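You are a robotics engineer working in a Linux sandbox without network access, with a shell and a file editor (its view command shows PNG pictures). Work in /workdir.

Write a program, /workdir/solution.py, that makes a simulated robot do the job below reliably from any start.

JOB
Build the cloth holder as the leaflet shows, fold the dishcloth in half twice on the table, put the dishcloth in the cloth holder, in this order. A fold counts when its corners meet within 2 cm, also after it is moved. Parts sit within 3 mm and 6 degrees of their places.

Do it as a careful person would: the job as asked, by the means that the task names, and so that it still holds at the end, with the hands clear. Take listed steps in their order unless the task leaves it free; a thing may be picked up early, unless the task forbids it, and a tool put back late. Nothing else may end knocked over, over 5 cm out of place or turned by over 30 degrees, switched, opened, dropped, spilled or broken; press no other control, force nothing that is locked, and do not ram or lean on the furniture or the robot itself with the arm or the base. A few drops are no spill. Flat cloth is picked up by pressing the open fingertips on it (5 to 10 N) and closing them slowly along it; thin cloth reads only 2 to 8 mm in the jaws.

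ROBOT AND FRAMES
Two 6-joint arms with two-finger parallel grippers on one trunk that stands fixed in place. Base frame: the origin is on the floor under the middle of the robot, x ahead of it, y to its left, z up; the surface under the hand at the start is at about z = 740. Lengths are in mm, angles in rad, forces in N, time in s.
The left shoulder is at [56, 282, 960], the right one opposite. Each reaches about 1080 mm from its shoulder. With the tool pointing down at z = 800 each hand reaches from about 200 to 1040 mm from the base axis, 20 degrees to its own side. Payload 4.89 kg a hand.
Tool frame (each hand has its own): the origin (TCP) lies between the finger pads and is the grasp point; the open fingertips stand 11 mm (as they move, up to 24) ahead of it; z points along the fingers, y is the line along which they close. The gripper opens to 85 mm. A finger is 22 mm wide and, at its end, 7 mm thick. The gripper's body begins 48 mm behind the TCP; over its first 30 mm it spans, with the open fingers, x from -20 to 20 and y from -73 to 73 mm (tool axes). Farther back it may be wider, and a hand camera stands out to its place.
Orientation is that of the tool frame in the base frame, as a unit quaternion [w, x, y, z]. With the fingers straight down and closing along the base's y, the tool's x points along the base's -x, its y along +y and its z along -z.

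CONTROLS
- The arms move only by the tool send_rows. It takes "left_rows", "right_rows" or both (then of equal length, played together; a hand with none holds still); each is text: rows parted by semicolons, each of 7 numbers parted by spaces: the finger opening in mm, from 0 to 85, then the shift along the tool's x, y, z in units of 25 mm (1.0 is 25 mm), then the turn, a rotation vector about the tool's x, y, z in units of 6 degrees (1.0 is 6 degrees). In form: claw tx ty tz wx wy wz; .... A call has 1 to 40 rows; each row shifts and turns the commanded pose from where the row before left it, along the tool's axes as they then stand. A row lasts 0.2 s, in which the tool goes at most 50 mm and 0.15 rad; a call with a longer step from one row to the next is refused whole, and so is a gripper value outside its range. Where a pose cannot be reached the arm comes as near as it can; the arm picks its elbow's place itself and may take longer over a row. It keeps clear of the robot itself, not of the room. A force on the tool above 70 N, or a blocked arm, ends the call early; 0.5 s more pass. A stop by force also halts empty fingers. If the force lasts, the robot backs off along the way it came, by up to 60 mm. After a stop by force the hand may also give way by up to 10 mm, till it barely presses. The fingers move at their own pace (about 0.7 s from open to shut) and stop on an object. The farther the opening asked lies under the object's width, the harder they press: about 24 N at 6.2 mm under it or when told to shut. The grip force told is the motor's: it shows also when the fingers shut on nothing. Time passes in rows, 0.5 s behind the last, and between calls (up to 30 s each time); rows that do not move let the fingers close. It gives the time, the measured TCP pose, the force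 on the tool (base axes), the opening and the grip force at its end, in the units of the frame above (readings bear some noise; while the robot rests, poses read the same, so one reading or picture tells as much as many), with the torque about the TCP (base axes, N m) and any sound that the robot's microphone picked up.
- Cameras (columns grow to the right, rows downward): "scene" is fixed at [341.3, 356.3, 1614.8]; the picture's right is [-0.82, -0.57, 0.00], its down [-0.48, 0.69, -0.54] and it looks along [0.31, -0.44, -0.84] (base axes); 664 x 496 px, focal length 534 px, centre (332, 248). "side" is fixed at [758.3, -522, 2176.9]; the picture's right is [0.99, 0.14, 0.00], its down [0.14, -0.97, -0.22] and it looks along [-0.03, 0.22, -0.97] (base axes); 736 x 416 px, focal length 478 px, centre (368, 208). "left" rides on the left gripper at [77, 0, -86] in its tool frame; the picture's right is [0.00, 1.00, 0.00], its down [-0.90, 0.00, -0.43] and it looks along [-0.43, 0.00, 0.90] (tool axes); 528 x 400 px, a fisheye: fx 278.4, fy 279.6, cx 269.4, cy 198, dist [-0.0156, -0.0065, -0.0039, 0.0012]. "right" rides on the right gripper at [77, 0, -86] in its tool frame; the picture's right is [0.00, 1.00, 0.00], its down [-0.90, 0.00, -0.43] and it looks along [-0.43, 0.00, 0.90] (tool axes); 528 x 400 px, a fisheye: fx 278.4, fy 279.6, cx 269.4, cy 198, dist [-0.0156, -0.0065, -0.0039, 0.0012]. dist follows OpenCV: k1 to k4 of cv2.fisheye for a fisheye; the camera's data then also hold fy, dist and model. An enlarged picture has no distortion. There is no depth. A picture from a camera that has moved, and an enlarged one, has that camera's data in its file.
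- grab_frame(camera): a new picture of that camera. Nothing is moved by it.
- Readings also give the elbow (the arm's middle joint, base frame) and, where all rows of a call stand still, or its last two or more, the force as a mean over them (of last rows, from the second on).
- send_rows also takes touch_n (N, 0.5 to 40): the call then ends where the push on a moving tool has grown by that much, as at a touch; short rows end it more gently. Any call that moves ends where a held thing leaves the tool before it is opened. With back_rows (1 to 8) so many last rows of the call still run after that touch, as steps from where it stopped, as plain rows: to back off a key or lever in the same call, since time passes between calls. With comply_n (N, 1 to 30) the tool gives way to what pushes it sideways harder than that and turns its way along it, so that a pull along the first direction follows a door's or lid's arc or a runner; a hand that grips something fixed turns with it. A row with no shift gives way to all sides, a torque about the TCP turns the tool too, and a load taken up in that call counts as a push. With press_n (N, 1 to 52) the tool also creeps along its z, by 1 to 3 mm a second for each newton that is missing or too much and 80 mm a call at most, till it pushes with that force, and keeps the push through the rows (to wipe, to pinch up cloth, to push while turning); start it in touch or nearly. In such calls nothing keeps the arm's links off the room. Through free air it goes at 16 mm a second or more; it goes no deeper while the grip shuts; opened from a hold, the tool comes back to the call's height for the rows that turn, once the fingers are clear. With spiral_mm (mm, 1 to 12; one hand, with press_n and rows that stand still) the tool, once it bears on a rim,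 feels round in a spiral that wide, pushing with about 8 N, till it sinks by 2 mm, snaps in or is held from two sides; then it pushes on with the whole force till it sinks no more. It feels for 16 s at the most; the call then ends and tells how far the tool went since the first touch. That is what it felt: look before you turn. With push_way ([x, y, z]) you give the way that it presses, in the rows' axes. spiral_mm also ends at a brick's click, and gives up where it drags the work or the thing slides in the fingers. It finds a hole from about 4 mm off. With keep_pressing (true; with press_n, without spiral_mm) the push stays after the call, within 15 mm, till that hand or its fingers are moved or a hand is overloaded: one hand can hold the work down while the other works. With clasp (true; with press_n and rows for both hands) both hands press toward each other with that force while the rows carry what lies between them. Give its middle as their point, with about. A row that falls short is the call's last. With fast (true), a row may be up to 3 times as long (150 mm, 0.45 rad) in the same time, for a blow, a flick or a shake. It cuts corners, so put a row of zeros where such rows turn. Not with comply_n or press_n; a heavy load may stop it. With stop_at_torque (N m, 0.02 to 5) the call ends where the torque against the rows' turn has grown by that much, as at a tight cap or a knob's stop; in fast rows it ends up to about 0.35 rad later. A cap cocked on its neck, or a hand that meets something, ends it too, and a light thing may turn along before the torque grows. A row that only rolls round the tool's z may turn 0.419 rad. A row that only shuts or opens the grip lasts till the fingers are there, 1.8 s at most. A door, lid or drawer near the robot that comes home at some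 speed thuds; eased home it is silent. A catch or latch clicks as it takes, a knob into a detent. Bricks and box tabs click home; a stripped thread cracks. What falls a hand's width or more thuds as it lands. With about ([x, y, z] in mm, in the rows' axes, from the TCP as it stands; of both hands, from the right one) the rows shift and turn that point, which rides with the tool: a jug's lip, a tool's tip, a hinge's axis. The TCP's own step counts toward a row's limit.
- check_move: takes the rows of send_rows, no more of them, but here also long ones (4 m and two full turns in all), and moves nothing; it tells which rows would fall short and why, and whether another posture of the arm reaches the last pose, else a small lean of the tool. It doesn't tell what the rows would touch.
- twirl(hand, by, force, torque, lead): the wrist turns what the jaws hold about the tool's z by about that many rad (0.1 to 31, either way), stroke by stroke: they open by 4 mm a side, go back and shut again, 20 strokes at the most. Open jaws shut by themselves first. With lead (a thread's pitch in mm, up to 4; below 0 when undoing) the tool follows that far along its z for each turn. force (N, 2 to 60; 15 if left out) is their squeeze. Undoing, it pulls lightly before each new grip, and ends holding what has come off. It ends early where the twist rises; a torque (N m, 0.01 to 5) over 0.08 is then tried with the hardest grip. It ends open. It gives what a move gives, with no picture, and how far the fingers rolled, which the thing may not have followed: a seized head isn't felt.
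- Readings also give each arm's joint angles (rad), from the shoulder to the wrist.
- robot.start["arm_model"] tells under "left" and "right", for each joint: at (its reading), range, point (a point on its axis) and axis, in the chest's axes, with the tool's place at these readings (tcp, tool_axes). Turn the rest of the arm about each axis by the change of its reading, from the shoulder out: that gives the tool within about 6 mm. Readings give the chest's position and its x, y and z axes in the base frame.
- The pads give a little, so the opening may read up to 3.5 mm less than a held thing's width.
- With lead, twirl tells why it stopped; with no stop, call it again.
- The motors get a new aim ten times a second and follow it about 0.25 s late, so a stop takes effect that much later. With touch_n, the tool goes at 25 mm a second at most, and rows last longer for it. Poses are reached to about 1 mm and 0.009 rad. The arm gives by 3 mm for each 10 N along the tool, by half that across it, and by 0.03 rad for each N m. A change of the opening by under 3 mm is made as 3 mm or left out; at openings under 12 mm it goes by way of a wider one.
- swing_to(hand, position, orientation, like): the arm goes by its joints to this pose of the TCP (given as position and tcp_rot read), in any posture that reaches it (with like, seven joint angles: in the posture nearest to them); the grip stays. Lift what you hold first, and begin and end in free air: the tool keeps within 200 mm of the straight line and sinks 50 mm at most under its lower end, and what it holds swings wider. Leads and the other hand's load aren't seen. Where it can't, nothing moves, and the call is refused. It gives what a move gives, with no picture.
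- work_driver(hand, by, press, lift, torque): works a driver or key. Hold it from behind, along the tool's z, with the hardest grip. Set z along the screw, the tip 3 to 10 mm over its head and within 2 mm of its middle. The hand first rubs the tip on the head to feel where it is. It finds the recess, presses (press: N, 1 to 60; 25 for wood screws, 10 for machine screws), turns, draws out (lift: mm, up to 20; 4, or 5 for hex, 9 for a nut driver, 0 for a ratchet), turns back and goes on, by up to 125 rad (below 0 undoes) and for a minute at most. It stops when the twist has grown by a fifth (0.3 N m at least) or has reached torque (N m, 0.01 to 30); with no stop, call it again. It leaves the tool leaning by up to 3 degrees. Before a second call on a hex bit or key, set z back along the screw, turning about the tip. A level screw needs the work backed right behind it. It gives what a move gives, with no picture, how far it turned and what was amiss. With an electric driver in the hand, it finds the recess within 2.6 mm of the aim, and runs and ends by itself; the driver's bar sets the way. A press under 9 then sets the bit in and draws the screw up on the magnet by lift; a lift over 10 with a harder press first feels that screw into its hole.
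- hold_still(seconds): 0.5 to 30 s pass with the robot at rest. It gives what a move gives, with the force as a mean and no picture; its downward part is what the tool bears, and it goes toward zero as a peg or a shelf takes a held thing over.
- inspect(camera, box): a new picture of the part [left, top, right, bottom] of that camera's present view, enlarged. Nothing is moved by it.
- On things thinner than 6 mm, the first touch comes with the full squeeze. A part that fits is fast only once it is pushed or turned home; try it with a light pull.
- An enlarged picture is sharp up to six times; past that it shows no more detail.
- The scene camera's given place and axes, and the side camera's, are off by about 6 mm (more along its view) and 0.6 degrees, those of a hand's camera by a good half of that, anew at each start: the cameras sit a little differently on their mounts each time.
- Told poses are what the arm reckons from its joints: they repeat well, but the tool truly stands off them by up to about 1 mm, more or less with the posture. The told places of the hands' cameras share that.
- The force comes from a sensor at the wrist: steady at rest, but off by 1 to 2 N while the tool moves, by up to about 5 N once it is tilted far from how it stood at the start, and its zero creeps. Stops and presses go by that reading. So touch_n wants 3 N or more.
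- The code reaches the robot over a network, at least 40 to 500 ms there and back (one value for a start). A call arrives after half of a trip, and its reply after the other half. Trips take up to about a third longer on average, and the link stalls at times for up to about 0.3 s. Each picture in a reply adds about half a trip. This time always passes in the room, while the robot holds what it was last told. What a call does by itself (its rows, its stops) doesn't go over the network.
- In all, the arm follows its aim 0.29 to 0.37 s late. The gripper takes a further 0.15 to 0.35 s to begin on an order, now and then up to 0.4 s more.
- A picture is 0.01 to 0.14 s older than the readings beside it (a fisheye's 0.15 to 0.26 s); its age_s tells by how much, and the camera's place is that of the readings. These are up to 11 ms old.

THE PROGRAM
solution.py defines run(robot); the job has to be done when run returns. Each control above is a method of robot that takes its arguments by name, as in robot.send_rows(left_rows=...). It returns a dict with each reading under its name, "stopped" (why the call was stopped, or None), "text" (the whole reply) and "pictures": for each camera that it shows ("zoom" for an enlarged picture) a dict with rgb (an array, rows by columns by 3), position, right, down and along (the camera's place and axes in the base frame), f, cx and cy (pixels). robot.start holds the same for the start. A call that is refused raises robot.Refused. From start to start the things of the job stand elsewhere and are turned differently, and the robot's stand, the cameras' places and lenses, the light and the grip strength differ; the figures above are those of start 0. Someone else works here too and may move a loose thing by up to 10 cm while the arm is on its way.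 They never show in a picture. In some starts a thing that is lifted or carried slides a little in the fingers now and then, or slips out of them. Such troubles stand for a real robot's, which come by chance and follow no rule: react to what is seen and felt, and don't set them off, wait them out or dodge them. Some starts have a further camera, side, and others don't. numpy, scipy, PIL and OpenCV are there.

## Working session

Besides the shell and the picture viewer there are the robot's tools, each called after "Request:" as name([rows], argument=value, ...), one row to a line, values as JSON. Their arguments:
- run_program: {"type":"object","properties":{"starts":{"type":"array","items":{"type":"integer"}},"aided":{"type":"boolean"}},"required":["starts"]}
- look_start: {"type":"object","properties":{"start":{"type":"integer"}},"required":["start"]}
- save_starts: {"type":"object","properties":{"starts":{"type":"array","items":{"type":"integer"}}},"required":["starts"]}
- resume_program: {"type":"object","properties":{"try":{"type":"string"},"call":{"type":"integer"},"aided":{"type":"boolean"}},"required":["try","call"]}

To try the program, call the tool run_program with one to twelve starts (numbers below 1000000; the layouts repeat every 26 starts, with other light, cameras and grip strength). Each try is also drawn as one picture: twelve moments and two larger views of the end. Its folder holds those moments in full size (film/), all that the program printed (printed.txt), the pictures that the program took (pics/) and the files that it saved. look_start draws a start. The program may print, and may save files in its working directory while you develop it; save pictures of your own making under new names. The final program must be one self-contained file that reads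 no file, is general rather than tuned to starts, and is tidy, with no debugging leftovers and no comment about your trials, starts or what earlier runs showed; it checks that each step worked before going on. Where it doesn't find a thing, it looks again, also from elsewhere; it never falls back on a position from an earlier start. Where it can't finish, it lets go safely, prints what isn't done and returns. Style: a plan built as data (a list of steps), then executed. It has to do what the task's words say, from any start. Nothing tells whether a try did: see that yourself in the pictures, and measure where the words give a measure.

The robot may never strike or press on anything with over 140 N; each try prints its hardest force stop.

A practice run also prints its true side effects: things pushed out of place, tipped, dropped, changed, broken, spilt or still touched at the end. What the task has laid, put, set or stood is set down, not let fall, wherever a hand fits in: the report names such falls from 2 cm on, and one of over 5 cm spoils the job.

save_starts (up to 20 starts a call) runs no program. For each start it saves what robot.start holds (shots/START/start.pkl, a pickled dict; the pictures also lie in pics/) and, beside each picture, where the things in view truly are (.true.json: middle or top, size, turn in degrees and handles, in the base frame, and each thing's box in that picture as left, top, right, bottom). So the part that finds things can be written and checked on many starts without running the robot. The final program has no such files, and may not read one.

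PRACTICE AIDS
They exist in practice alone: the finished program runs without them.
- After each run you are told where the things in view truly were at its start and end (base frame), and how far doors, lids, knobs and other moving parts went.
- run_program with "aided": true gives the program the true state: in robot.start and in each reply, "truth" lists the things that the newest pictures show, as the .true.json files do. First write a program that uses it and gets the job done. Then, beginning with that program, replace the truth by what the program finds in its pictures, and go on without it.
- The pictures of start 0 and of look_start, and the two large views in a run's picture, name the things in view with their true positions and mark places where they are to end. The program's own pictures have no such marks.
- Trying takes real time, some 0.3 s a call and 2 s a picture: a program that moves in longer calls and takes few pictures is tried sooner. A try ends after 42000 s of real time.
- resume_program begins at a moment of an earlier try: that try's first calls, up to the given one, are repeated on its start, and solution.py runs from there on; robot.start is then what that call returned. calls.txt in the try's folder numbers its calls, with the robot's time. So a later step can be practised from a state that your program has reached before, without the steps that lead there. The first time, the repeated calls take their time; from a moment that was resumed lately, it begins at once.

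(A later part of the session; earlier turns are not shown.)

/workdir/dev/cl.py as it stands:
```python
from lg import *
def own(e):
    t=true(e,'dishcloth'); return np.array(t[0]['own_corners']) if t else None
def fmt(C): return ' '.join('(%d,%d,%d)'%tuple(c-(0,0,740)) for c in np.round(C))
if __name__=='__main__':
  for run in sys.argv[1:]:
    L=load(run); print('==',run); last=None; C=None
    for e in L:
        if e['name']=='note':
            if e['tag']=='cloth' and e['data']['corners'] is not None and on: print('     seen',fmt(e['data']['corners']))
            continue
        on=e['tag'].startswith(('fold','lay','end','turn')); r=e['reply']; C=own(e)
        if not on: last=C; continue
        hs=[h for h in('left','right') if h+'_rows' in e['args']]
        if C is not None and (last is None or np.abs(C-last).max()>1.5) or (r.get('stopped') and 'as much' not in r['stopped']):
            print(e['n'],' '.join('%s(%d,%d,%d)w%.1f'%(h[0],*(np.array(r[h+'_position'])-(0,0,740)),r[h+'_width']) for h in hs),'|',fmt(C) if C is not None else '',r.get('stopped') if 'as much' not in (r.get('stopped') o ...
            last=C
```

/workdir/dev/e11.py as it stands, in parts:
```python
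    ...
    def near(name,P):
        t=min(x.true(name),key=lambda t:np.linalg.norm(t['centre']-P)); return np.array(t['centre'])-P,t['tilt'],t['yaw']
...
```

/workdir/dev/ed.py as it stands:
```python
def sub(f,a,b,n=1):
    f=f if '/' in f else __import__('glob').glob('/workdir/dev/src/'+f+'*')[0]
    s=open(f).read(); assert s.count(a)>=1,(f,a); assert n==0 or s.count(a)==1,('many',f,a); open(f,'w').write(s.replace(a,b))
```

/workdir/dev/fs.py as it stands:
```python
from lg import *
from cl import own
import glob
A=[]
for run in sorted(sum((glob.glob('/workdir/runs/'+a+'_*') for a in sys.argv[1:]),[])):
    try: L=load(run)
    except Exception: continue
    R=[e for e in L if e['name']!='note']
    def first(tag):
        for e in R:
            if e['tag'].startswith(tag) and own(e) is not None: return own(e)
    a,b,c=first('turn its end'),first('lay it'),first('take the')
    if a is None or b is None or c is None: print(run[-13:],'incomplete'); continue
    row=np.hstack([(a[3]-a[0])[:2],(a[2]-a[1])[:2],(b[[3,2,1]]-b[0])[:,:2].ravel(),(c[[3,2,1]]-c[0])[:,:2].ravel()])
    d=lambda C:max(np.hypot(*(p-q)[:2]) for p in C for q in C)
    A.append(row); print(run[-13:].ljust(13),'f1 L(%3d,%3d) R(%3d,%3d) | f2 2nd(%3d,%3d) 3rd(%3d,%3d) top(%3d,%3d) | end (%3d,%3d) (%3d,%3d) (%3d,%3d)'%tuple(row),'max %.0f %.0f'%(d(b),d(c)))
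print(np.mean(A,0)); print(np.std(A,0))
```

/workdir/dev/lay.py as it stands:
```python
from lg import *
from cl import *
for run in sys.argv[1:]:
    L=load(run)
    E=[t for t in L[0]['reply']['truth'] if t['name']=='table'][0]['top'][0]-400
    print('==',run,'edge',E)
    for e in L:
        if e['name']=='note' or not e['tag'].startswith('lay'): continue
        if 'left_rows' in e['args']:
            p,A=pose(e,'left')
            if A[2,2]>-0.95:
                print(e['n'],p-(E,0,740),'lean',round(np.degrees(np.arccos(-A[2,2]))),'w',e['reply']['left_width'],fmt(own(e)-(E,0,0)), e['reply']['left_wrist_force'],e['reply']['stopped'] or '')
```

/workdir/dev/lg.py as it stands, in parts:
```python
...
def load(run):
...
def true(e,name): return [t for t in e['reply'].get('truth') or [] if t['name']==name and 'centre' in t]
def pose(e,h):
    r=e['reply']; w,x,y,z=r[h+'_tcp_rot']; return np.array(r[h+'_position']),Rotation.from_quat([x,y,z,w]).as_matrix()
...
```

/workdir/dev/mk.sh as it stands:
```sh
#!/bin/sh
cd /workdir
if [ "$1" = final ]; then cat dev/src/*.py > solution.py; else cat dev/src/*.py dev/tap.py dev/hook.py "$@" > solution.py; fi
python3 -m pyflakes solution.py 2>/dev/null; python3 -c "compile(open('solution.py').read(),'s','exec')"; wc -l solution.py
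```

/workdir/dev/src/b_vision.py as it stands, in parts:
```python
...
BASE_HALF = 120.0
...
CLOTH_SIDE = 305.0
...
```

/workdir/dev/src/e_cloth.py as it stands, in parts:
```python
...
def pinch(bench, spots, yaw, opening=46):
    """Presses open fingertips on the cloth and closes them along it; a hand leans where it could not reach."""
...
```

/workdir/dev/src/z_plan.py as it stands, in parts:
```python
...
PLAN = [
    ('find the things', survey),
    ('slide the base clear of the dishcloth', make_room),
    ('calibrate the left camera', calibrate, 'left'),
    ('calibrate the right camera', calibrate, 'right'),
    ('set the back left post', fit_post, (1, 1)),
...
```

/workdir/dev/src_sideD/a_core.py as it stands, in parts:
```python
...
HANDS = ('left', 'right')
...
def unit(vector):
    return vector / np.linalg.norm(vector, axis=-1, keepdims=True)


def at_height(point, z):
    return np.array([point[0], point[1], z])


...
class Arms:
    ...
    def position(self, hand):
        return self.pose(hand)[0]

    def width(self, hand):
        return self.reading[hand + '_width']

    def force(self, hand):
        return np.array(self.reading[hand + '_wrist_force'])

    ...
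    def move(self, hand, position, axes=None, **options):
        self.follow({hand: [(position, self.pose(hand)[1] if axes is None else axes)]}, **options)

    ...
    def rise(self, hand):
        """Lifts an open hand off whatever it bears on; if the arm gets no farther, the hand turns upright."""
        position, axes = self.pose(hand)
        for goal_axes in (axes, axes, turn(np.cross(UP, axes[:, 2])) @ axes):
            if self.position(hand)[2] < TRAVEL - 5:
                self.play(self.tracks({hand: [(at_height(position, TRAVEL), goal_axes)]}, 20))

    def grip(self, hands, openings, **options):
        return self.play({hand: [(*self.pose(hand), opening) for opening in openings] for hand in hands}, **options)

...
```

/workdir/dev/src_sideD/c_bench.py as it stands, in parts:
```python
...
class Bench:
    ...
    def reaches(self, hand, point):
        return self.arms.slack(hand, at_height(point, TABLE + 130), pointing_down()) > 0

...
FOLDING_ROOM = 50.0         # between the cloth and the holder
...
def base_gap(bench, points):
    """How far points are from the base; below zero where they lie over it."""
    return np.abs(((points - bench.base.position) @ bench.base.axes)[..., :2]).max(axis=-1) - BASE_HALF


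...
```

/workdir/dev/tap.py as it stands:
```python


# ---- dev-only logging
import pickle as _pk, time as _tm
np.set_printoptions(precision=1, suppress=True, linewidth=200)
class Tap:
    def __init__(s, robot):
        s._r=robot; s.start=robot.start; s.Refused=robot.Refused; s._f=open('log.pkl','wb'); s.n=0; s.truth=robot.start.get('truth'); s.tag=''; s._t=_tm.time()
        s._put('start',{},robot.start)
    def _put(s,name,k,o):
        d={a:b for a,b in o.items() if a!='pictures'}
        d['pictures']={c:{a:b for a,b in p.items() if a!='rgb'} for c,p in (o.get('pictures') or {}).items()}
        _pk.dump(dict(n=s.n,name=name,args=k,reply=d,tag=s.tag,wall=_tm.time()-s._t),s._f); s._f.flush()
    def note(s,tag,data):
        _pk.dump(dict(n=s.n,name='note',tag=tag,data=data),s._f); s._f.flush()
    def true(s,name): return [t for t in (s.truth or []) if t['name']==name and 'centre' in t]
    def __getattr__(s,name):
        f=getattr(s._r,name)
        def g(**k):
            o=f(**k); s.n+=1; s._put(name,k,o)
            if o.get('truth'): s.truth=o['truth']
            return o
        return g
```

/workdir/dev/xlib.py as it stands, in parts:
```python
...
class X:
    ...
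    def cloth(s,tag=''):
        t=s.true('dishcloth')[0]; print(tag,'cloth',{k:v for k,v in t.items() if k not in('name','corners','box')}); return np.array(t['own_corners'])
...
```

Request:
run_program(starts=[74,76,95,84,58,70], aided=true)

```text
start 74: the program ran to its end; ended at 166 s after 84 calls; force stops 0; side effects: none; picture: runs/047_start74/film.png
truly, at the start (base frame, mm): cloth holder middle [775.0, 301.0, 754.0], turned -87.0 degrees; corner post middle [705.0, -255.0, 784.0], turned -90.0 degrees; corner post middle [765.0, -255.0, 784.0], turned -90.0 degrees; corner post middle [825.0, -255.0, 784.0], turned -90.0 degrees; corner post middle [885.0, -255.0, 784.0], turned -90.0 degrees; holder rail middle [743.0, -509.0, 754.0], turned 173.0 degrees; holder rail middle [795.0, -370.0, 757.0], turned -90.0 degrees; holder rail middle [795.0, -315.0, 757.0], turned -90.0 degrees; dishcloth middle [806.0, -31.0, 743.0], its own corners [[651.0, 127.0, 743.0], [648.0, -175.0, 745.0], [952.0, -183.0, 743.0], [954.0, 119.0, 743.0]], 100% lying open; table top [995.0, -40.0, 740.0], turned 90.0 degrees; cloth holder top [775.0, 301.0, 754.0], turned -87.0 degrees; rail board middle [795.0, -340.0, 750.0], turned -90.0 degrees
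truly, at the end (base frame, mm): cloth holder middle [755.0, 297.0, 754.0], turned -92.0 degrees; corner post middle [705.0, -255.0, 784.0], turned -90.0 degrees; corner post middle [765.0, -255.0, 784.0], turned -90.0 degrees; corner post middle [825.0, -255.0, 784.0], turned -90.0 degrees; corner post middle [885.0, -255.0, 784.0], turned -90.0 degrees; holder rail middle [743.0, -509.0, 754.0], turned 173.0 degrees; holder rail middle [795.0, -370.0, 757.0], turned -90.0 degrees; holder rail middle [795.0, -315.0, 757.0], turned -90.0 degrees; dishcloth middle [730.0, -20.0, 746.0], its own corners [[877.0, 62.0, 743.0], [576.0, 32.0, 745.0], [583.0, 40.0, 757.0], [878.0, 65.0, 753.0]], 52% lying open; table top [995.0, -40.0, 740.0], turned 90.0 degrees; cloth holder top [755.0, 297.0, 754.0], turned -92.0 degrees
fold it in half again: a part is out of reach
fold it in half again: a part is out of reach
fold it in half again: a part is out of reach
fold it in half again: a part is out of reach
fold it in half again: a part is out of reach
fold it in half again: a part is out of reach
fold it in half again: a part is out of reach
fold it in half again: a part is out of reach
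Not done: fold it in half again; turn its corners to the front right; lay it into the holder; take the hands clear
wall 334

start 76: the program ran to its end; ended at 377 s after 145 calls; force stops 0; side effects: none; picture: runs/047_start76/film.png
truly, at the start (base frame, mm): cloth holder middle [776.0, 119.0, 754.0], turned -91.0 degrees; corner post middle [590.0, -413.0, 784.0], turned -87.0 degrees; corner post middle [650.0, -410.0, 784.0], turned -87.0 degrees; corner post middle [710.0, -407.0, 784.0], turned -87.0 degrees; corner post middle [770.0, -404.0, 784.0], turned -87.0 degrees; holder rail middle [603.0, -600.0, 757.0], turned -68.0 degrees; holder rail middle [686.0, -523.0, 757.0], turned -87.0 degrees; holder rail middle [683.0, -468.0, 757.0], turned -87.0 degrees; dishcloth middle [706.0, -181.0, 743.0], its own corners [[551.0, -22.0, 743.0], [548.0, -324.0, 745.0], [852.0, -333.0, 743.0], [854.0, -31.0, 743.0]], 100% lying open; table top [895.0, -190.0, 740.0], turned 90.0 degrees; cloth holder top [776.0, 119.0, 754.0], turned -91.0 degrees; rail board middle [684.0, -493.0, 750.0], turned -87.0 degrees
truly, at the end (base frame, mm): cloth holder middle [655.0, 144.0, 754.0], turned -88.0 degrees; corner post middle [590.0, -413.0, 784.0], turned -87.0 degrees; corner post middle [650.0, -410.0, 784.0], turned -87.0 degrees; corner post middle [710.0, -407.0, 784.0], turned -87.0 degrees; corner post middle [770.0, -404.0, 784.0], turned -87.0 degrees; holder rail middle [603.0, -600.0, 757.0], turned -68.0 degrees; holder rail middle [686.0, -523.0, 757.0], turned -87.0 degrees; holder rail middle [683.0, -468.0, 757.0], turned -87.0 degrees; dishcloth middle [657.0, 134.0, 772.0], its own corners [[587.0, 77.0, 757.0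], [579.0, 80.0, 774.0], [569.0, 78.0, 762.0], [578.0, 72.0, 761.0]], 26% lying open; table top [895.0, -190.0, 740.0], turned 90.0 degrees; cloth holder top [655.0, 144.0, 754.0], turned -88.0 degrees; rail board middle [684.0, -493.0, 750.0], turned -87.0 degrees
wall 995

start 95: the program ran to its end; ended at 345 s after 126 calls; force stops 0; side effects: none; picture: runs/047_start95/film.png
truly, at the start (base frame, mm): cloth holder middle [869.0, 203.0, 754.0], turned -94.0 degrees; corner post middle [712.0, -346.0, 784.0], turned -95.0 degrees; corner post middle [772.0, -352.0, 784.0], turned -95.0 degrees; corner post middle [832.0, -357.0, 784.0], turned -95.0 degrees; corner post middle [891.0, -362.0, 784.0], turned -95.0 degrees; holder rail middle [737.0, -608.0, 753.0], turned -140.0 degrees; holder rail middle [792.0, -469.0, 757.0], turned -95.0 degrees; holder rail middle [796.0, -414.0, 757.0], turned -95.0 degrees; dishcloth middle [806.0, -131.0, 743.0], its own corners [[651.0, 27.0, 743.0], [648.0, -275.0, 745.0], [952.0, -283.0, 743.0], [954.0, 19.0, 743.0]], 100% lying open; table top [995.0, -140.0, 740.0], turned 90.0 degrees; cloth holder top [869.0, 203.0, 754.0], turned -94.0 degrees; rail board middle [794.0, -439.0, 750.0], turned -95.0 degrees
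truly, at the end (base frame, mm): cloth holder middle [743.0, 184.0, 754.0], turned -89.0 degrees; corner post middle [712.0, -346.0, 784.0], turned -95.0 degrees; corner post middle [772.0, -352.0, 784.0], turned -95.0 degrees; corner post middle [832.0, -357.0, 784.0], turned -95.0 degrees; corner post middle [891.0, -362.0, 784.0], turned -95.0 degrees; holder rail middle [737.0, -608.0, 753.0], turned -140.0 degrees; holder rail middle [792.0, -469.0, 757.0], turned -95.0 degrees; holder rail middle [796.0, -414.0, 757.0], turned -95.0 degrees; dishcloth middle [742.0, 176.0, 771.0], its own corners [[666.0, 119.0, 757.0], [669.0, 118.0, 774.0], [656.0, 117.0, 767.0], [657.0, 118.0, 762.0]], 26% lying open; table top [995.0, -140.0, 740.0], turned 90.0 degrees; cloth holder top [743.0, 184.0, 754.0], turned -89.0 degrees
wall 759

start 84: the program ran to its end; ended at 358 s after 134 calls; force stops 0; side effects: none; picture: runs/047_start84/film.png
truly, at the start (base frame, mm): cloth holder middle [657.0, 115.0, 754.0], turned -79.0 degrees; corner post middle [530.0, -303.0, 784.0], turned -91.0 degrees; corner post middle [590.0, -304.0, 784.0], turned -91.0 degrees; corner post middle [650.0, -305.0, 784.0], turned -91.0 degrees; corner post middle [710.0, -306.0, 784.0], turned -91.0 degrees; holder rail middle [559.0, -481.0, 757.0], turned 84.0 degrees; holder rail middle [618.0, -420.0, 757.0], turned -91.0 degrees; holder rail middle [619.0, -365.0, 757.0], turned -91.0 degrees; dishcloth middle [656.0, -79.0, 749.0], its own corners [[505.0, 72.0, 743.0], [498.0, -219.0, 745.0], [801.0, -230.0, 743.0], [803.0, 63.0, 770.0]], 100% lying open; table top [845.0, -90.0, 740.0], turned 90.0 degrees; cloth holder top [657.0, 115.0, 754.0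], turned -79.0 degrees; rail board middle [619.0, -390.0, 750.0], turned -91.0 degrees; red t-shirt middle [745.0, 617.0, 742.0], its own corners (two of the hem, then the upper outer ends) [[578.0, 385.0, 742.0], [911.0, 385.0, 742.0], [997.0, 731.0, 743.0], [492.0, 731.0, 743.0]], the middle of its top edge [745.0, 819.0, 742.0], 100% lying open
truly, at the end (base frame, mm): cloth holder middle [605.0, 239.0, 754.0], turned -93.0 degrees; corner post middle [530.0, -303.0, 784.0], turned -91.0 degrees; corner post middle [590.0, -304.0, 784.0], turned -91.0 degrees; corner post middle [650.0, -305.0, 784.0], turned -91.0 degrees; corner post middle [710.0, -306.0, 784.0], turned -91.0 degrees; holder rail middle [559.0, -481.0, 757.0], turned 84.0 degrees; holder rail middle [618.0, -420.0, 757.0], turned -91.0 degrees; holder rail middle [619.0, -365.0, 757.0], turned -91.0 degrees; dishcloth middle [607.0, 232.0, 770.0], its own corners [[522.0, 197.0, 757.0], [526.0, 180.0, 772.0], [516.0, 180.0, 762.0], [515.0, 186.0, 759.0]], 27% lying open; table top [845.0, -90.0, 740.0], turned 90.0 degrees; cloth holder top [605.0, 239.0, 754.0], turned -93.0 degrees; red t-shirt middle [745.0, 617.0, 742.0], its own corners (two of the hem, then the upper outer ends) [[578.0, 385.0, 742.0], [911.0, 385.0, 742.0], [997.0, 731.0, 743.0], [492.0, 731.0, 743.0]], the middle of its top edge [745.0, 819.0, 742.0], 100% lying open; rail board middle [619.0, -390.0, 750.0], turned -91.0 degrees
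wall 828

start 58: the program ran to its end; ended at 359 s after 143 calls; force stops 0; side effects: none; picture: runs/047_start58/film.png
truly, at the start (base frame, mm): cloth holder middle [657.0, 115.0, 754.0], turned -79.0 degrees; corner post middle [530.0, -303.0, 784.0], turned -91.0 degrees; corner post middle [590.0, -304.0, 784.0], turned -91.0 degrees; corner post middle [650.0, -305.0, 784.0], turned -91.0 degrees; corner post middle [710.0, -306.0, 784.0], turned -91.0 degrees; holder rail middle [559.0, -481.0, 757.0], turned 84.0 degrees; holder rail middle [618.0, -420.0, 757.0], turned -91.0 degrees; holder rail middle [619.0, -365.0, 757.0], turned -91.0 degrees; dishcloth middle [656.0, -79.0, 749.0], its own corners [[505.0, 72.0, 743.0], [498.0, -219.0, 745.0], [801.0, -230.0, 743.0], [803.0, 63.0, 770.0]], 100% lying open; table top [845.0, -90.0, 740.0], turned 90.0 degrees; cloth holder top [657.0, 115.0, 754.0], turned -79.0 degrees; rail board middle [619.0, -390.0, 750.0], turned -91.0 degrees
truly, at the end (base frame, mm): cloth holder middle [604.0, 234.0, 754.0], turned -91.0 degrees; corner post middle [530.0, -303.0, 784.0], turned -91.0 degrees; corner post middle [590.0, -304.0, 784.0], turned -91.0 degrees; corner post middle [650.0, -305.0, 784.0], turned -91.0 degrees; corner post middle [710.0, -306.0, 784.0], turned -91.0 degrees; holder rail middle [559.0, -481.0, 757.0], turned 84.0 degrees; holder rail middle [618.0, -420.0, 757.0], turned -91.0 degrees; holder rail middle [619.0, -365.0, 757.0], turned -91.0 degrees; dishcloth middle [604.0, 231.0, 770.0], its own corners [[538.0, 162.0, 757.0], [525.0, 173.0, 773.0], [522.0, 170.0, 766.0], [526.0, 168.0, 762.0]], 25% lying open; table top [845.0, -90.0, 740.0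], turned 90.0 degrees; cloth holder top [604.0, 234.0, 754.0], turned -91.0 degrees; red t-shirt middle [745.0, 617.0, 742.0], its own corners (two of the hem, then the upper outer ends) [[578.0, 385.0, 742.0], [911.0, 385.0, 742.0], [997.0, 731.0, 743.0], [492.0, 731.0, 743.0]], the middle of its top edge [745.0, 819.0, 742.0], 100% lying open; rail board middle [619.0, -390.0, 750.0], turned -91.0 degrees
wall 842

start 70: the program ran to its end; ended at 344 s after 124 calls; force stops 0; side effects: none; picture: runs/047_start70/film.png
truly, at the start (base frame, mm): cloth holder middle [639.0, 103.0, 755.0], turned -107.0 degrees; corner post middle [555.0, -405.0, 784.0], turned -90.0 degrees; corner post middle [615.0, -405.0, 784.0], turned -90.0 degrees; corner post middle [675.0, -405.0, 784.0], turned -90.0 degrees; corner post middle [735.0, -405.0, 784.0], turned -90.0 degrees; holder rail middle [634.0, -672.0, 747.0], turned -57.0 degrees; holder rail middle [645.0, -520.0, 757.0], turned -90.0 degrees; holder rail middle [645.0, -465.0, 757.0], turned -90.0 degrees; dishcloth middle [657.0, -180.0, 743.0], its own corners [[506.0, -21.0, 743.0], [499.0, -323.0, 745.0], [801.0, -331.0, 743.0], [804.0, -30.0, 743.0]], 100% lying open; table top [845.0, -190.0, 740.0], turned 90.0 degrees; cloth holder top [639.0, 103.0, 755.0], turned -107.0 degrees; rail board middle [645.0, -490.0, 750.0], turned -90.0 degrees
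truly, at the end (base frame, mm): cloth holder middle [608.0, 138.0, 754.0], turned -90.0 degrees; corner post middle [555.0, -405.0, 784.0], turned -90.0 degrees; corner post middle [615.0, -405.0, 784.0], turned -90.0 degrees; corner post middle [675.0, -405.0, 784.0], turned -90.0 degrees; corner post middle [735.0, -405.0, 784.0], turned -90.0 degrees; holder rail middle [634.0, -672.0, 747.0], turned -57.0 degrees; holder rail middle [645.0, -520.0, 757.0], turned -90.0 degrees; holder rail middle [645.0, -465.0, 757.0], turned -90.0 degrees; dishcloth middle [613.0, 129.0, 771.0], its own corners [[541.0, 72.0, 757.0], [537.0, 72.0, 774.0], [527.0, 72.0, 764.0], [533.0, 69.0, 761.0]], 25% lying open; table top [845.0, -190.0, 740.0], turned 90.0 degrees; cloth holder top [608.0, 138.0, 754.0], turned -90.0 degrees; rail board middle [645.0, -490.0, 750.0], turned -90.0 degrees; red t-shirt middle [745.0, 517.0, 742.0], its own corners (two of the hem, then the upper outer ends) [[578.0, 285.0, 742.0], [911.0, 285.0, 742.0], [997.0, 631.0, 743.0], [492.0, 631.0, 743.0]], the middle of its top edge [745.0, 719.0, 742.0], 100% lying open
wall 789
```

```bash
cd /workdir/dev && python3 fs.py 047; python3 lay.py 047_start76 047_start84 047_start58 | grep -v "w 80\|w 66\|w 65"; python3 cl.py 047_start74 | tail -22 | head -12; python3 - <<'E'
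from lg import *
L=load('047_start74'); S=pickle.loads([e for e in L if e['name']=='note' and e['tag']=='state'][-1]['data']); print(S['shoulder'],S['edge'])
E
```

```text
s/047_start58 f1 L(  4,  2) R( -5, 16) | f2 2nd( -6,  5) 3rd(-10,  6) top( -6, 14) | end (-12,  6) (-16,  8) (-13, 11) max 15 18
s/047_start70 f1 L(  1,  0) R( -4, 12) | f2 2nd( -1,  0) 3rd( -5,  3) top(  6,  8) | end ( -8, -3) (-14,  0) ( -4,  0) max 12 14
s/047_start74 incomplete
s/047_start76 f1 L(  0,  3) R( -8, 11) | f2 2nd( -3, -1) 3rd(-10,  3) top(  3, 10) | end ( -9, -5) (-18,  1) ( -8,  3) max 15 18
s/047_start84 f1 L(-10, -7) R( -6,  9) | f2 2nd(  1, -9) 3rd(  2,-12) top( 14, -8) | end ( -7,-11) ( -6,-17) (  4,-17) max 16 18
s/047_start95 f1 L(  3, -1) R( -5,  9) | f2 2nd(  0,  3) 3rd( -4,  3) top( 10, 10) | end ( -9, -1) (-10, -2) (  3, -1) max 16 13
[ -0.4  -0.6  -5.6  11.4  -1.8  -0.4  -5.4   0.6   5.4   6.8  -9.   -2.8 -12.8  -2.   -3.6  -0.8]
[5.  3.5 1.4 2.6 2.5 4.8 4.5 6.4 6.8 7.7 1.7 5.5 4.3 8.2 6.5 9.1]
== 047_start76 edge 495.0
137 [  -6.9 -199.6   30.8] lean 45 w 12.6 (-15,-240,15) (-8,-235,43) (-25,-232,33) (-17,-243,23) [2.2, -1.4, -1.6] 
138 [201.7 119.5 219.3] lean 45 w 12.6 (195,79,203) (202,84,232) (184,88,223) (192,76,212) [1.9, -1.5, -1.6] 
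139 [ 92.2 115.8  46.4] lean 45 w 12.6 (92,74,23) (92,80,58) (76,84,50) (86,70,37) [3.4, -2.4, 0.7] 
140 [106.1 116.3  59.9] lean 45 w 50.0 (92,78,20) (91,80,61) (77,80,47) (84,73,29) [1.2, -1.9, -1.9] 
141 [ 56.1 115.3  91.7] lean 45 w 50.0 (92,77,17) (84,80,34) (74,78,22) (83,72,21) [2.8, -1.0, -1.3] 
== 047_start84 edge 445.0
126 [  -8.4 -107.    30.7] lean 45 w 9.3 (-12,-129,19) (-10,-143,40) (-23,-146,32) (-24,-142,27) [0.7, 0.9, 1.7] 
127 [200.6 209.4 221.7] lean 45 w 9.3 (196,187,210) (198,173,230) (184,171,223) (183,174,218) [0.0, 0.4, -0.5] 
128 [ 94.2 216.8  46.8] lean 46 w 9.3 (89,194,35) (91,181,56) (77,178,48) (77,182,43) [0.7, 1.3, 3.3] 
129 [107.8 215.6  60.5] lean 45 w 50.1 (86,193,37) (89,179,55) (76,179,48) (76,182,43) [-0.2, 0.9, -0.3] 
130 [ 58.1 219.1  91.6] lean 45 w 50.1 (77,197,17) (81,180,32) (71,180,22) (70,186,19) [0.5, 0.7, -0.1] 
== 047_start58 edge 445.0
135 [  -6.6 -116.2   30. ] lean 45 w 10.0 (-7,-165,12) (-5,-150,42) (-10,-155,38) (-9,-160,26) [1.7, 1.7, 0.2] 
136 [200.2 208.5 221.1] lean 45 w 9.6 (190,166,206) (202,175,234) (197,170,230) (199,165,219) [1.6, 2.0, -1.2] 
137 [ 90.1 210.5  47.1] lean 45 w 10.0 (94,161,24) (91,177,59) (85,173,55) (87,167,41) [1.8, 2.1, 2.2] 
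138 [104.1 210.2  60.4] lean 45 w 49.6 (93,162,21) (84,174,50) (79,172,40) (85,166,35) [1.6, 2.4, -1.2] 
139 [ 54.8 211.   92.6] lean 45 w 49.6 (93,162,17) (80,173,33) (77,170,26) (81,168,22) [1.6, 1.7, -1.4] 
36 r(647,-25,20)w70.6 | (605,127,3) (605,-176,5) (909,-181,3) (909,120,3) 
     seen (603,126,5) (604,-177,5) (912,-184,5) (912,122,5)
42 r(643,-25,20)w70.6 | (599,126,3) (599,-176,5) (903,-182,3) (903,119,3) 
     seen (597,127,5) (597,-178,5) (905,-183,5) (906,122,5)
49 l(889,96,27)w4.0 r(888,-157,27)w7.2 | (619,127,3) (619,-176,5) (892,-181,3) (891,117,4) 
50 l(631,105,38)w4.0 r(656,-141,38)w4.0 | (615,127,3) (621,-176,5) (672,-164,19) (645,125,20) 
51 l(631,105,38)w29.9 r(656,-141,38)w29.9 | (615,127,3) (621,-176,5) (691,-145,20) (622,125,33) 
52 l(579,105,104)w29.9 r(603,-141,104)w29.9 | (615,127,3) (621,-176,5) (614,-168,17) (613,127,13) 
     seen (611,128,14) (612,-168,14) (768,-185,14) (768,125,14)
59 r(746,-24,20)w80.3 | (884,67,3) (594,30,5) (601,39,17) (885,69,13) 
60 r(755,-32,363)w80.3 | (887,66,3) (593,30,5) (601,38,17) (887,68,13) 
     seen (600,40,14) (600,-117,14) (902,-86,14) (889,70,14)
{'left': array([ 60., 420., 960.]), 'right': array([  60., -420.,  960.])} 595.0583694219545
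```

```bash
cd /workdir/dev && cat > f9.py <<'E'
from lg import *
from cl import own
import glob
X=[]
U=lambda v:v/np.linalg.norm(v)
for run in sorted(sum((glob.glob('/workdir/runs/'+a+'_*') for a in sys.argv[1:]),[])):
    try: L=load(run)
    except Exception: continue
    R=[e for e in L if e['name']!='note' and e['tag'].startswith('fold it')]
    for h in ('left','right'):
        i=[k for k,e in enumerate(R) if h+'_rows' in e['args'] and e['reply'][h+'_width']<8]
        if len(i)>1: break
    else: continue
    i=i[0]; b=own(R[i-2]); P=[pose(e,h) for e in R[i:i+2]]; T=[p+24*A[:,2] for p,A in P]; c=own(R[i+4]); m=own(R[i+1])
    s=[e['data']['corners'] for e in L if e['name']=='note' and e['tag']=='cloth' and e['n']<R[i]['n']][-1]
    s2=[e['data']['corners'] for e in L if e['name']=='note' and e['tag']=='cloth' and e['n']>R[i]['n']][0]
    yaw=np.arctan(P[1][1][1,1]/P[1][1][0,1]); yaw=-np.arctan(P[1][1][1,1]/P[1][1][0,1])*-1
    Rz=Rotation.from_rotvec([0,0,yaw]).as_matrix()
    N=s[1]+152.5*U(s[0]-s[1]); F=s[2]+152.5*U(s[3]-s[2])
    row=[*(s[0]-b[2])[:2],*(s[3]-b[3])[:2],np.linalg.norm(s[0]-s[1]),np.linalg.norm(s[3]-s[2]),*(N-(b[1]+b[2])/2)[:2],*(F-(b[0]+b[3])/2)[:2],np.degrees(yaw),*((b[1]+b[2])/2-T[0])[:2],*(((c[1]+c[2])/2-T[1])@Rz)[:2],*((c[1]+c[2]-c[0]-c[3])/2@Rz)[:2],*np.linalg.norm(s2-np.roll(s2,-1,0),axis=1)]
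    X.append(row)
    print(run[-11:],h[0],'seen-top(%2.0f,%2.0f)(%2.0f,%2.0f) len %.0f %.0f mid err(%2.0f,%2.0f)(%2.0f,%2.0f) yaw%4.1f N-T(%3.0f,%3.0f) N-E(%3.0f,%3.0f) res(%3.0f,%3.0f) sides %.0f %.0f %.0f %.0f'%tuple(row))
print(np.mean(X,0)); print(np.std(X,0))
E
python3 f9.py 046 047
```

```text
046_start55 l seen-top(-2, 1)(-0, 3) len 158 152 mid err( 4, 1)( 2, 2) yaw 9.7 N-T(-25, 69) N-E( 32, 67) res(  4, -7) sides 139 159 147 151
046_start59 l seen-top(-3, 1)(-1, 2) len 156 151 mid err( 3, 1)(-0, 0) yaw10.0 N-T(-25, 72) N-E( 32, 72) res(  0, -4) sides 144 159 150 151
046_start76 r seen-top(-2, 2)( 1, 4) len 159 153 mid err( 3, 1)( 2, 1) yaw10.0 N-T(-23, 69) N-E( 33, 68) res(  5, -7) sides 140 159 149 151
046_start84 l seen-top( 1, 2)( 2,-1) len 157 154 mid err( 6, 1)( 2,-3) yaw10.0 N-T(-27, 70) N-E( 33, 69) res(  5,-10) sides 139 151 147 151
046_start95 r seen-top(-1, 1)(-0, 1) len 159 151 mid err( 4,-0)( 0, 1) yaw 8.7 N-T(-24, 70) N-E( 30, 68) res(  0, -7) sides 140 155 148 150
047_start58 l seen-top( 1, 2)( 4, 1) len 157 151 mid err( 9, 1)( 6, 0) yaw10.7 N-T(-29, 71) N-E( 32, 71) res(  2, -8) sides 148 154 148 154
047_start70 l seen-top(-3, 3)( 0, 2) len 157 154 mid err( 3,-0)( 1, 1) yaw 9.7 N-T(-26, 71) N-E( 32, 70) res( -2, -5) sides 145 151 150 149
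047_start76 r seen-top(-1, 2)( 2, 1) len 157 156 mid err( 4, 2)( 4,-2) yaw10.8 N-T(-27, 69) N-E( 35, 66) res(  4, -8) sides 142 159 149 151
047_start84 l seen-top(-1,-1)( 4, 2) len 157 154 mid err( 4,-1)( 1, 5) yaw11.6 N-T(-26, 73) N-E( 29, 72) res( -5,  4) sides 142 159 148 146
047_start95 r seen-top(-2, 0)(-0, 2) len 157 152 mid err( 2,-1)(-1, 1) yaw 9.0 N-T(-23, 73) N-E( 31, 71) res( -5, -2) sides 141 151 153 146
[ -1.4   1.4   1.2   1.7 157.4 152.7   4.    0.5   1.7   0.7  10.  -25.6  70.6  31.9  69.3   0.9  -5.4 141.9 155.8 148.9 149.9]
[1.3 1.  1.9 1.3 1.  1.6 1.7 1.  2.  2.1 0.8 1.8 1.6 1.5 1.9 3.7 3.7 2.6 3.5 1.7 2.4]
```

```bash
cd /workdir/dev && python3 cl.py 047_start84 | head -24;  python3 cl.py 047_start58 | head -24
```

```text
== 047_start84
     seen (494,75,5) (499,-220,5) (806,-227,5) (798,78,5)
50 r(494,-86,19)w70.5 | (457,65,3) (457,-235,5) (761,-239,3) (761,61,3) 
51 r(625,-89,354)w70.5 | (456,65,3) (457,-235,5) (760,-239,3) (759,61,3) 
     seen (452,63,5) (457,-238,5) (764,-237,5) (760,65,5)
56 r(493,-87,20)w70.5 | (450,65,3) (450,-237,5) (754,-240,3) (754,59,3) 
     seen (446,64,5) (450,-238,5) (757,-239,5) (755,63,5)
62 l(737,38,27)w8.4 r(740,-214,26)w3.9 | (471,65,3) (471,-237,5) (743,-234,3) (741,56,2) 
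63 l(480,43,38)w4.5 r(507,-202,37)w3.9 | (462,68,3) (476,-233,5) (522,-222,20) (496,61,18) 
64 l(480,43,38)w30.3 r(507,-202,37)w30.0 | (465,70,3) (475,-232,5) (526,-202,32) (476,63,36) 
65 l(428,41,103)w30.3 r(454,-202,104)w30.0 | (465,70,3) (475,-232,5) (469,-223,16) (455,63,14) 
     seen (453,66,14) (470,-223,14) (626,-236,14) (606,72,14)
72 r(597,-79,19)w80.4 | (738,4,3) (446,-20,5) (455,-14,16) (731,12,14) 
73 r(620,-80,363)w80.1 | (741,3,3) (446,-20,5) (454,-14,16) (734,11,14) 
     seen (454,-15,14) (449,-171,14) (749,-139,14) (738,15,14)
     seen (453,-15,14) (449,-171,14) (749,-139,14) (738,14,14)
80 r(583,-92,22)w70.5 | (726,4,3) (425,-21,4) (434,-14,16) (720,13,14) 
     seen (432,-15,14) (432,-171,14) (730,-138,14) (723,15,14)
88 l(437,-90,30)w4.8 | (726,4,3) (427,-26,14) (435,-16,21) (719,13,14) 
89 l(703,-64,47)w4.8 | (725,5,3) (710,1,38) (719,12,32) (719,13,14) 
90 l(703,-64,48)w14.7 | (725,5,3) (712,3,34) (721,14,27) (719,13,14) 
91 l(726,-64,39)w65.1 | (726,5,3) (713,9,23) (723,16,13) (721,14,8) 
     seen (568,-12,25) (589,-152,25) (748,-134,25) (713,11,25)
98 r(521,-72,26)w80.7 | (461,13,3) (453,-2,23) (449,12,13) (451,11,8) 
== 047_start58
     seen (495,79,5) (495,-216,5) (802,-228,5) (797,76,5)
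57 r(494,-89,19)w70.8 | (454,57,3) (460,-242,5) (764,-238,3) (757,61,3) 
     seen (453,58,5) (458,-241,5) (765,-240,5) (761,62,5)
63 r(493,-91,20)w70.3 | (448,58,3) (453,-243,5) (756,-241,3) (751,58,3) 
     seen (447,59,5) (450,-242,5) (757,-242,5) (755,59,5)
69 l(736,32,27)w6.8 r(739,-220,27)w6.8 | (468,61,3) (472,-242,5) (741,-234,3) (743,51,7) 
70 l(481,37,39)w3.6 r(507,-204,38)w5.2 | (457,61,3) (476,-240,5) (523,-218,17) (497,55,22) 
71 l(481,37,39)w29.5 r(507,-204,38)w30.4 | (458,62,3) (476,-240,5) (524,-207,35) (476,64,35) 
72 l(429,37,103)w29.5 r(455,-205,104)w30.4 | (458,62,3) (476,-240,5) (471,-224,14) (462,64,15) 
     seen (462,70,14) (469,-222,14) (625,-241,14) (612,67,14)
79 r(597,-81,19)w80.8 | (729,14,3) (438,-26,5) (454,-20,15) (732,9,15) 
80 r(618,-81,364)w80.4 | (731,13,3) (438,-26,5) (453,-20,14) (734,8,15) 
     seen (455,-18,14) (448,-175,14) (747,-141,14) (739,8,14)
     seen (454,-18,14) (448,-176,14) (746,-142,14) (739,8,14)
87 r(583,-97,22)w70.8 | (719,14,3) (419,-27,4) (434,-20,14) (722,9,14) 
     seen (435,-18,14) (434,-175,14) (726,-141,14) (726,10,14)
95 l(438,-94,29)w4.8 | (719,14,3) (423,-33,17) (435,-22,19) (722,9,14) 
96 l(705,-69,47)w4.8 | (719,14,3) (717,-8,42) (721,4,36) (722,9,15) 
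97 l(705,-69,47)w14.8 | (719,14,3) (718,-5,38) (723,6,31) (722,9,15) 
98 l(728,-69,39)w65.5 | (719,15,3) (722,2,22) (726,9,14) (722,11,9) 
     seen (570,-6,25) (590,-153,25) (743,-144,25) (724,3,25)
103 r(657,-75,27)w80.4 | (719,15,3) (723,0,22) (726,9,15) (722,10,10) 
105 r(521,-75,26)w80.8 | (605,-143,3) (589,-147,21) (598,-150,15) (600,-148,10) 
```

```bash
cd /workdir/dev && python3 - <<'E'
from ed import sub
sub('e_',"(-35, -74, 9)","(-38, -72, 9)")
sub('e_',"2: (142, 140, 150, 147)","2: (142, 155, 149, 149)")
sub('e_',"2: (20, 20, 26, 12)","2: (20, 20, 20, 13)")
sub('e_','''def slide_cloth(bench, least, most):''','''def cloth_lane(bench):
    """The y of the cloth's place beside the holder."""
    return bench.base.position[1] - BASE_HALF - FOLDING_ROOM - CLOTH_SIDE / 2


def slide_cloth(bench, least, most, aside=(-10, 30)):''')
sub('e_','''        lane = bench.base.position[1] - BASE_HALF - FOLDING_ROOM - CLOTH_SIDE / 2
        goal = np.array([bench.edge - least - 4, np.clip(near[1], lane - 10, lane + 30 * bench.folds), near[2]])
''','''        goal = np.array([bench.edge - least - 4, np.clip(near[1], *np.add(aside, cloth_lane(bench))), near[2]])
''')
sub('e_',"slide_cloth(bench, -6, 12)","slide_cloth(bench, -6, 12, (-10, 0))")
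sub('e_',"end = np.array([bench.edge + CLOTH_SIDE / 2 / bench.folds, *cloth.middle[1:]])","end = np.array([bench.edge + CLOTH_SIDE / 2 / bench.folds, cloth_lane(bench), cloth.middle[2]])")
sub('e_','''        slide_cloth(bench, 8, 17)
''','''        lane = cloth_lane(bench)
        in_reach = any(bench.reaches(hand, (bench.edge + CLOTH_SIDE - 25, lane)) for hand in HANDS)
        slide_cloth(bench, 8, 17, (-10, 10) if in_reach else [np.copysign(65, lane)] * 2)
''')
E
python3 lg.py 0*_start14 0 60 2>/dev/null | head -5; ls ../runs | grep "start\(14\|40\|66\|92\)$"
```

```text
017_start40
019_start40
021_start40
023_start40
024_start40
025_start14
025_start40
```

Request:
look_start(start=14)

```text
time_s: 0.0
left_position: [553.0, 91.9, 1056.7]
left_tcp_rot: [0.0, 0.0, 1.0, 0.0]
left_wrist_force: [0.0, 0.0, 0.0]
left_ft_torque: [0.0, 0.0, 0.0]
left_width: 85.2
left_finger_force: 0.1
left_joint angles: [0.36, 0.22, 0.0, 1.546, 1.766, 1.571, 0.36]
left_elbow: [143.8, 381.0, 1375.0]
right_position: [681.8, -373.6, 1041.4]
right_tcp_rot: [0.0, -0.001, 1.0, -0.001]
right_wrist_force: [0.0, 0.0, 0.0]
right_ft_torque: [0.0, 0.0, 0.0]
right_width: 85.2
right_finger_force: 0.0
right_joint angles: [-0.141, 0.3, 0.0, 1.482, 1.782, 1.573, -0.143]
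right_elbow: [186.0, -431.0, 1366.0]
chest position: [-0.0, -0.1, 959.9]
chest axes: [[1.0, 0.0004, 0.0], [-0.0004, 1.0, 0.0], [0.0, 0.0, 1.0]]
pictures: runs/048_start14/pics/000_scene.png, runs/048_start14/pics/000_right.png, runs/048_start14/pics/000_left.png, runs/048_start14/pics/000_side.png
```

```bash
cd /workdir/dev && python3 - <<'E'
import cv2,numpy as np
a=cv2.imread('../runs/048_start14/pics/000_left.png'); b=cv2.imread('../runs/048_start14/pics/000_scene.png')
cv2.imwrite('/tmp/t.png',np.hstack([cv2.resize(a[:300,60:460],(800,600),interpolation=cv2.INTER_CUBIC),cv2.resize(b[100:400,130:460],(660,600),interpolation=cv2.INTER_CUBIC)]))
E
python3 - <<'E'
import sys; sys.path.insert(0,'/workdir/dev')
from lg import *
from cl import own,fmt
for run in ('025_start14','024_start40'):
  L=load(run); last=None; print(run)
  for e in L:
    if e['name']=='note' or e['n']>75: continue
    r=e['reply']; C=own(e); B=true(e,'cloth holder')
    hs=[h for h in('left','right') if h+'_rows' in e['args']]
    s=(fmt(C) if C is not None else '')+(' B%s %s'%(np.int32(B[0]['centre']),B[0].get('yaw')) if B else '')
    if s!=last and s: print(e['n'],e['tag'][:8],' '.join('%s(%d,%d,%d)w%.0f F%s'%(h[0],*(np.array(r[h+'_position'])-(0,0,740)),r[h+'_width'],np.int32(r[h+'_wrist_force'])) for h in hs),'|',s)
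    last=s
E
```

```text
Traceback (most recent call last):
  File "<stdin>", line 5, in <module>
  File "/workdir/dev/lg.py", line 7, in load
    with open(run+'/log.pkl','rb') as f:
         ~~~~^^^^^^^^^^^^^^^^^^^^^
FileNotFoundError: [Errno 2] No such file or directory: '/workdir/runs/025_start14/log.pkl'
```

View /tmp/t.png

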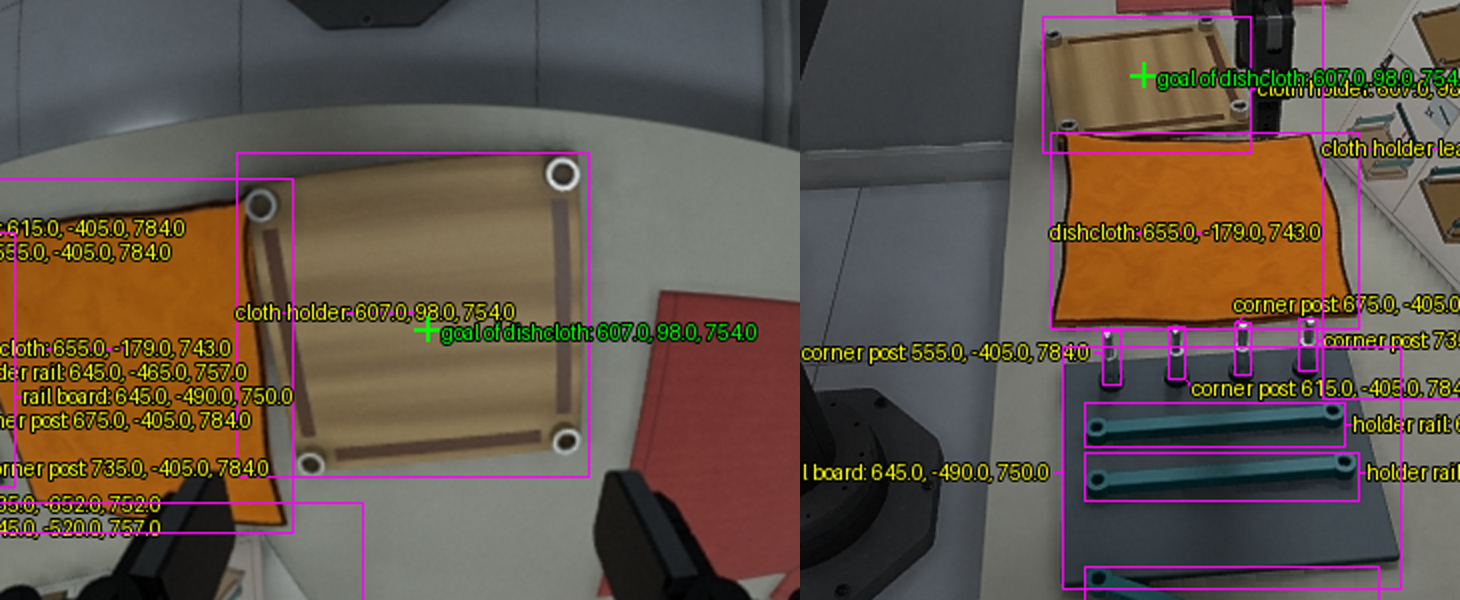

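```bash
cd /workdir/dev && ls ../runs/0*_start40/log.pkl; cat > bl.py <<'E'
from lg import *
from cl import own,fmt
for run in sys.argv[2:]:
  L=load(run); last=None; print(run)
  for e in L:
    if e['name']=='note' or e['n']>int(sys.argv[1]): continue
    r=e['reply']; C=own(e); B=true(e,'cloth holder')
    hs=[h for h in('left','right') if h+'_rows' in e['args']]
    s=''
    if C is not None and B:
        c=np.array(B[0]['centre']); y=B[0].get('yaw'); loc=(C[0]-c)@Rotation.from_rotvec([0,0,np.radians(y+90)]).as_matrix()
        s=fmt(C[[0,3]])+' B%s %s t%s loc%s'%(np.int32(c),y,B[0].get('tilt'),np.int32(np.round(loc)))
    if s!=last and s: print(e['n'],e['tag'][:8],' '.join('%s(%d,%d,%d)w%.0f F%s'%(h[0],*(np.array(r[h+'_position'])-(0,0,740)),r[h+'_width'],np.int32(r[h+'_wrist_force'])) for h in hs),'|',s)
    last=s
E
python3 bl.py 70 024_start40 | head -40; python3 - <<'E'
import sys; sys.path.insert(0,'/workdir/dev')
from lg import *
L=load('024_start40'); print(true(L[0],'dishcloth'),true(L[0],'cloth holder'))
E
```

```text
../runs/017_start40/log.pkl
../runs/019_start40/log.pkl
../runs/021_start40/log.pkl
../runs/024_start40/log.pkl
024_start40
0   | (502,-25,17) (803,-30,3) B[607  98 754] -84.0 t0 loc[-117 -111    3]
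13 slide th l(495,190,106)w52 F[0 0 0] | (502,-26,17) (801,-29,3) B[607  98 754] -84.0 t0 loc[-117 -112    3]
16 slide th l(496,237,41)w23 F[  4 -17   0] | (504,24,17) (793,-25,3) B[610 144 754] -84.0 t0 loc[-118 -108    3]
17 slide th l(495,234,41)w52 F[0 0 0] | (510,16,16) (794,-25,3) B[612 140 754] -82.0 t0 loc[-118 -109    2]
18 slide th l(629,145,301)w52 F[0 0 0] | (511,16,16) (794,-25,3) B[612 140 754] -82.0 t0 loc[-117 -109    2]
21 slide th l(497,228,105)w52 F[ 0 -1  0] | (511,16,17) (794,-25,3) B[612 140 754] -82.0 t0 loc[-117 -109    3]
22 slide th l(497,228,40)w52 F[0 0 0] | (511,15,17) (794,-25,3) B[612 140 754] -82.0 t0 loc[-117 -110    3]
24 slide th l(496,237,40)w23 F[  4 -18   0] | (509,25,16) (794,-25,3) B[611 148 754] -83.0 t0 loc[-116 -110    2]
25 slide th l(495,234,41)w52 F[0 0 0] | (514,17,17) (794,-25,3) B[613 143 754] -81.0 t0 loc[-117 -109    3]
26 slide th l(629,143,302)w52 F[0 0 0] | (515,16,16) (794,-25,3) B[613 143 754] -81.0 t0 loc[-117 -110    2]
27 slide th l(629,140,304)w52 F[0 0 0] | (515,16,17) (794,-25,3) B[613 143 754] -81.0 t0 loc[-117 -110    3]
31 slide th l(702,260,40)w23 F[ 0 -1  1] | (516,14,17) (794,-25,3) B[614 141 754] -81.0 t0 loc[-117 -110    3]
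32 slide th l(702,244,40)w23 F[1 3 0] | (511,3,16) (794,-25,3) B[613 127 754] -82.0 t0 loc[-118 -109    2]
38 slide th l(497,215,40)w23 F[-1  1  1] | (512,3,16) (794,-25,3) B[613 127 754] -82.0 t0 loc[-117 -109    2]
39 slide th l(496,236,41)w23 F[  5 -20   0] | (506,24,16) (794,-25,3) B[610 145 754] -83.0 t0 loc[-118 -107    2]
40 slide th l(495,234,41)w52 F[0 0 0] | (514,16,16) (794,-25,3) B[613 141 754] -81.0 t0 loc[-117 -108    2]
44 slide th l(498,227,104)w52 F[0 0 0] | (514,15,16) (794,-25,3) B[613 141 754] -81.0 t0 loc[-117 -109    2]
46 slide th l(497,226,41)w23 F[-2  0  0] | (515,14,16) (794,-25,3) B[613 140 754] -81.0 t0 loc[-117 -109    2]
47 slide th l(496,237,41)w23 F[  5 -18   1] | (511,26,16) (795,-26,3) B[612 150 754] -81.0 t0 loc[-119 -107    2]
48 slide th l(496,235,41)w52 F[0 0 0] | (518,17,16) (795,-26,3) B[614 145 754] -80.0 t0 loc[-117 -109    2]
54 slide th l(699,264,40)w23 F[0 1 0] | (519,15,16) (795,-26,3) B[615 143 754] -79.0 t0 loc[-119 -107    2]
55 slide th l(702,243,40)w23 F[1 1 0] | (513,0,16) (794,-26,3) B[614 125 754] -82.0 t0 loc[-117 -110    2]
62 slide th l(496,236,41)w23 F[  4 -20   0] | (507,25,16) (794,-26,3) B[611 145 754] -83.0 t0 loc[-118 -106    2]
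63 slide th l(496,233,41)w52 F[ 0  0 -1] | (514,16,16) (795,-26,3) B[614 140 754] -81.0 t0 loc[-118 -107    2]
67 slide th l(497,226,105)w52 F[0 0 0] | (514,15,16) (794,-26,3) B[614 140 754] -81.0 t0 loc[-118 -108    2]
68 slide th l(498,227,40)w52 F[0 0 0] | (515,15,16) (794,-26,3) B[614 140 754] -81.0 t0 loc[-117 -108    2]
70 slide th l(496,237,40)w23 F[  5 -19   0] | (511,26,16) (795,-26,3) B[612 150 754] -81.0 t0 loc[-119 -107    2]
[{'name': 'dishcloth', 'centre': [655.0, -179.0, 743.0], 'corners': [[502.0, -25.0, 757.0], [497.0, -321.0, 745.0], [800.0, -332.0, 743.0], [803.0, -30.0, 743.0]], 'top_z': 761.0, 'own_corners': [[502.0, -25.0, 757.0], [497.0, -321.0, 745.0], [800.0, -332.0, 743.0], [803.0, -30.0, 743.0]], 'lies_open': 1.0}] [{'name': 'cloth holder', 'centre': [607.0, 98.0, 754.0], 'size': [240.0, 240.0, 28.0], 'yaw': -84.0, 'tilt': 0, 'foot_top_z': [740.0, 768.0]}]
```

```bash
cd /workdir && cat > dev/x14.py <<'E'

def unhook(bench):
    arms=bench.arms; R=arms.robot
    def tell(s):
        R.grab_frame(camera='scene') if False else None
        c=np.array(R.true('dishcloth')[0]['own_corners']); b=R.true('cloth holder')[0]
        print(s,arms.position('right')-(0,0,740),arms.width('right'),arms.force('right'),c[0]-(0,0,740),b['centre'],b['yaw'],b['tilt'])
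    cloth=bench.cloth
    gaps=base_gap(bench,cloth.outline); hook=cloth.outline[gaps.argmin()]
    print('hook',hook,gaps.min())
    away=unit(at_height(hook-bench.base.position,0)); away=-bench.base.axes[:,1]
    spot=hook+42*away+(16,0,0)
    pinch(bench,{'right':spot},np.pi/2); tell('pinched')
    p=arms.position('right')
    for d in ((-5,10,25),(-10,25,40),(-10,30,55),(-10,30,70)):
        arms.move('right',p+d,step=8); tell('lift')
    arms.move('right',p+(0,-25,50),step=8); tell('away')
    arms.move('right',p+(0,-25,5),step=8); tell('down')
    arms.grip(['right'],[40]); arms.rise('right'); tell('end')
PLAN[1:]=[('unhook',unhook)]
E
dev/mk.sh dev/x14.py
```

```text
1518 solution.py
```

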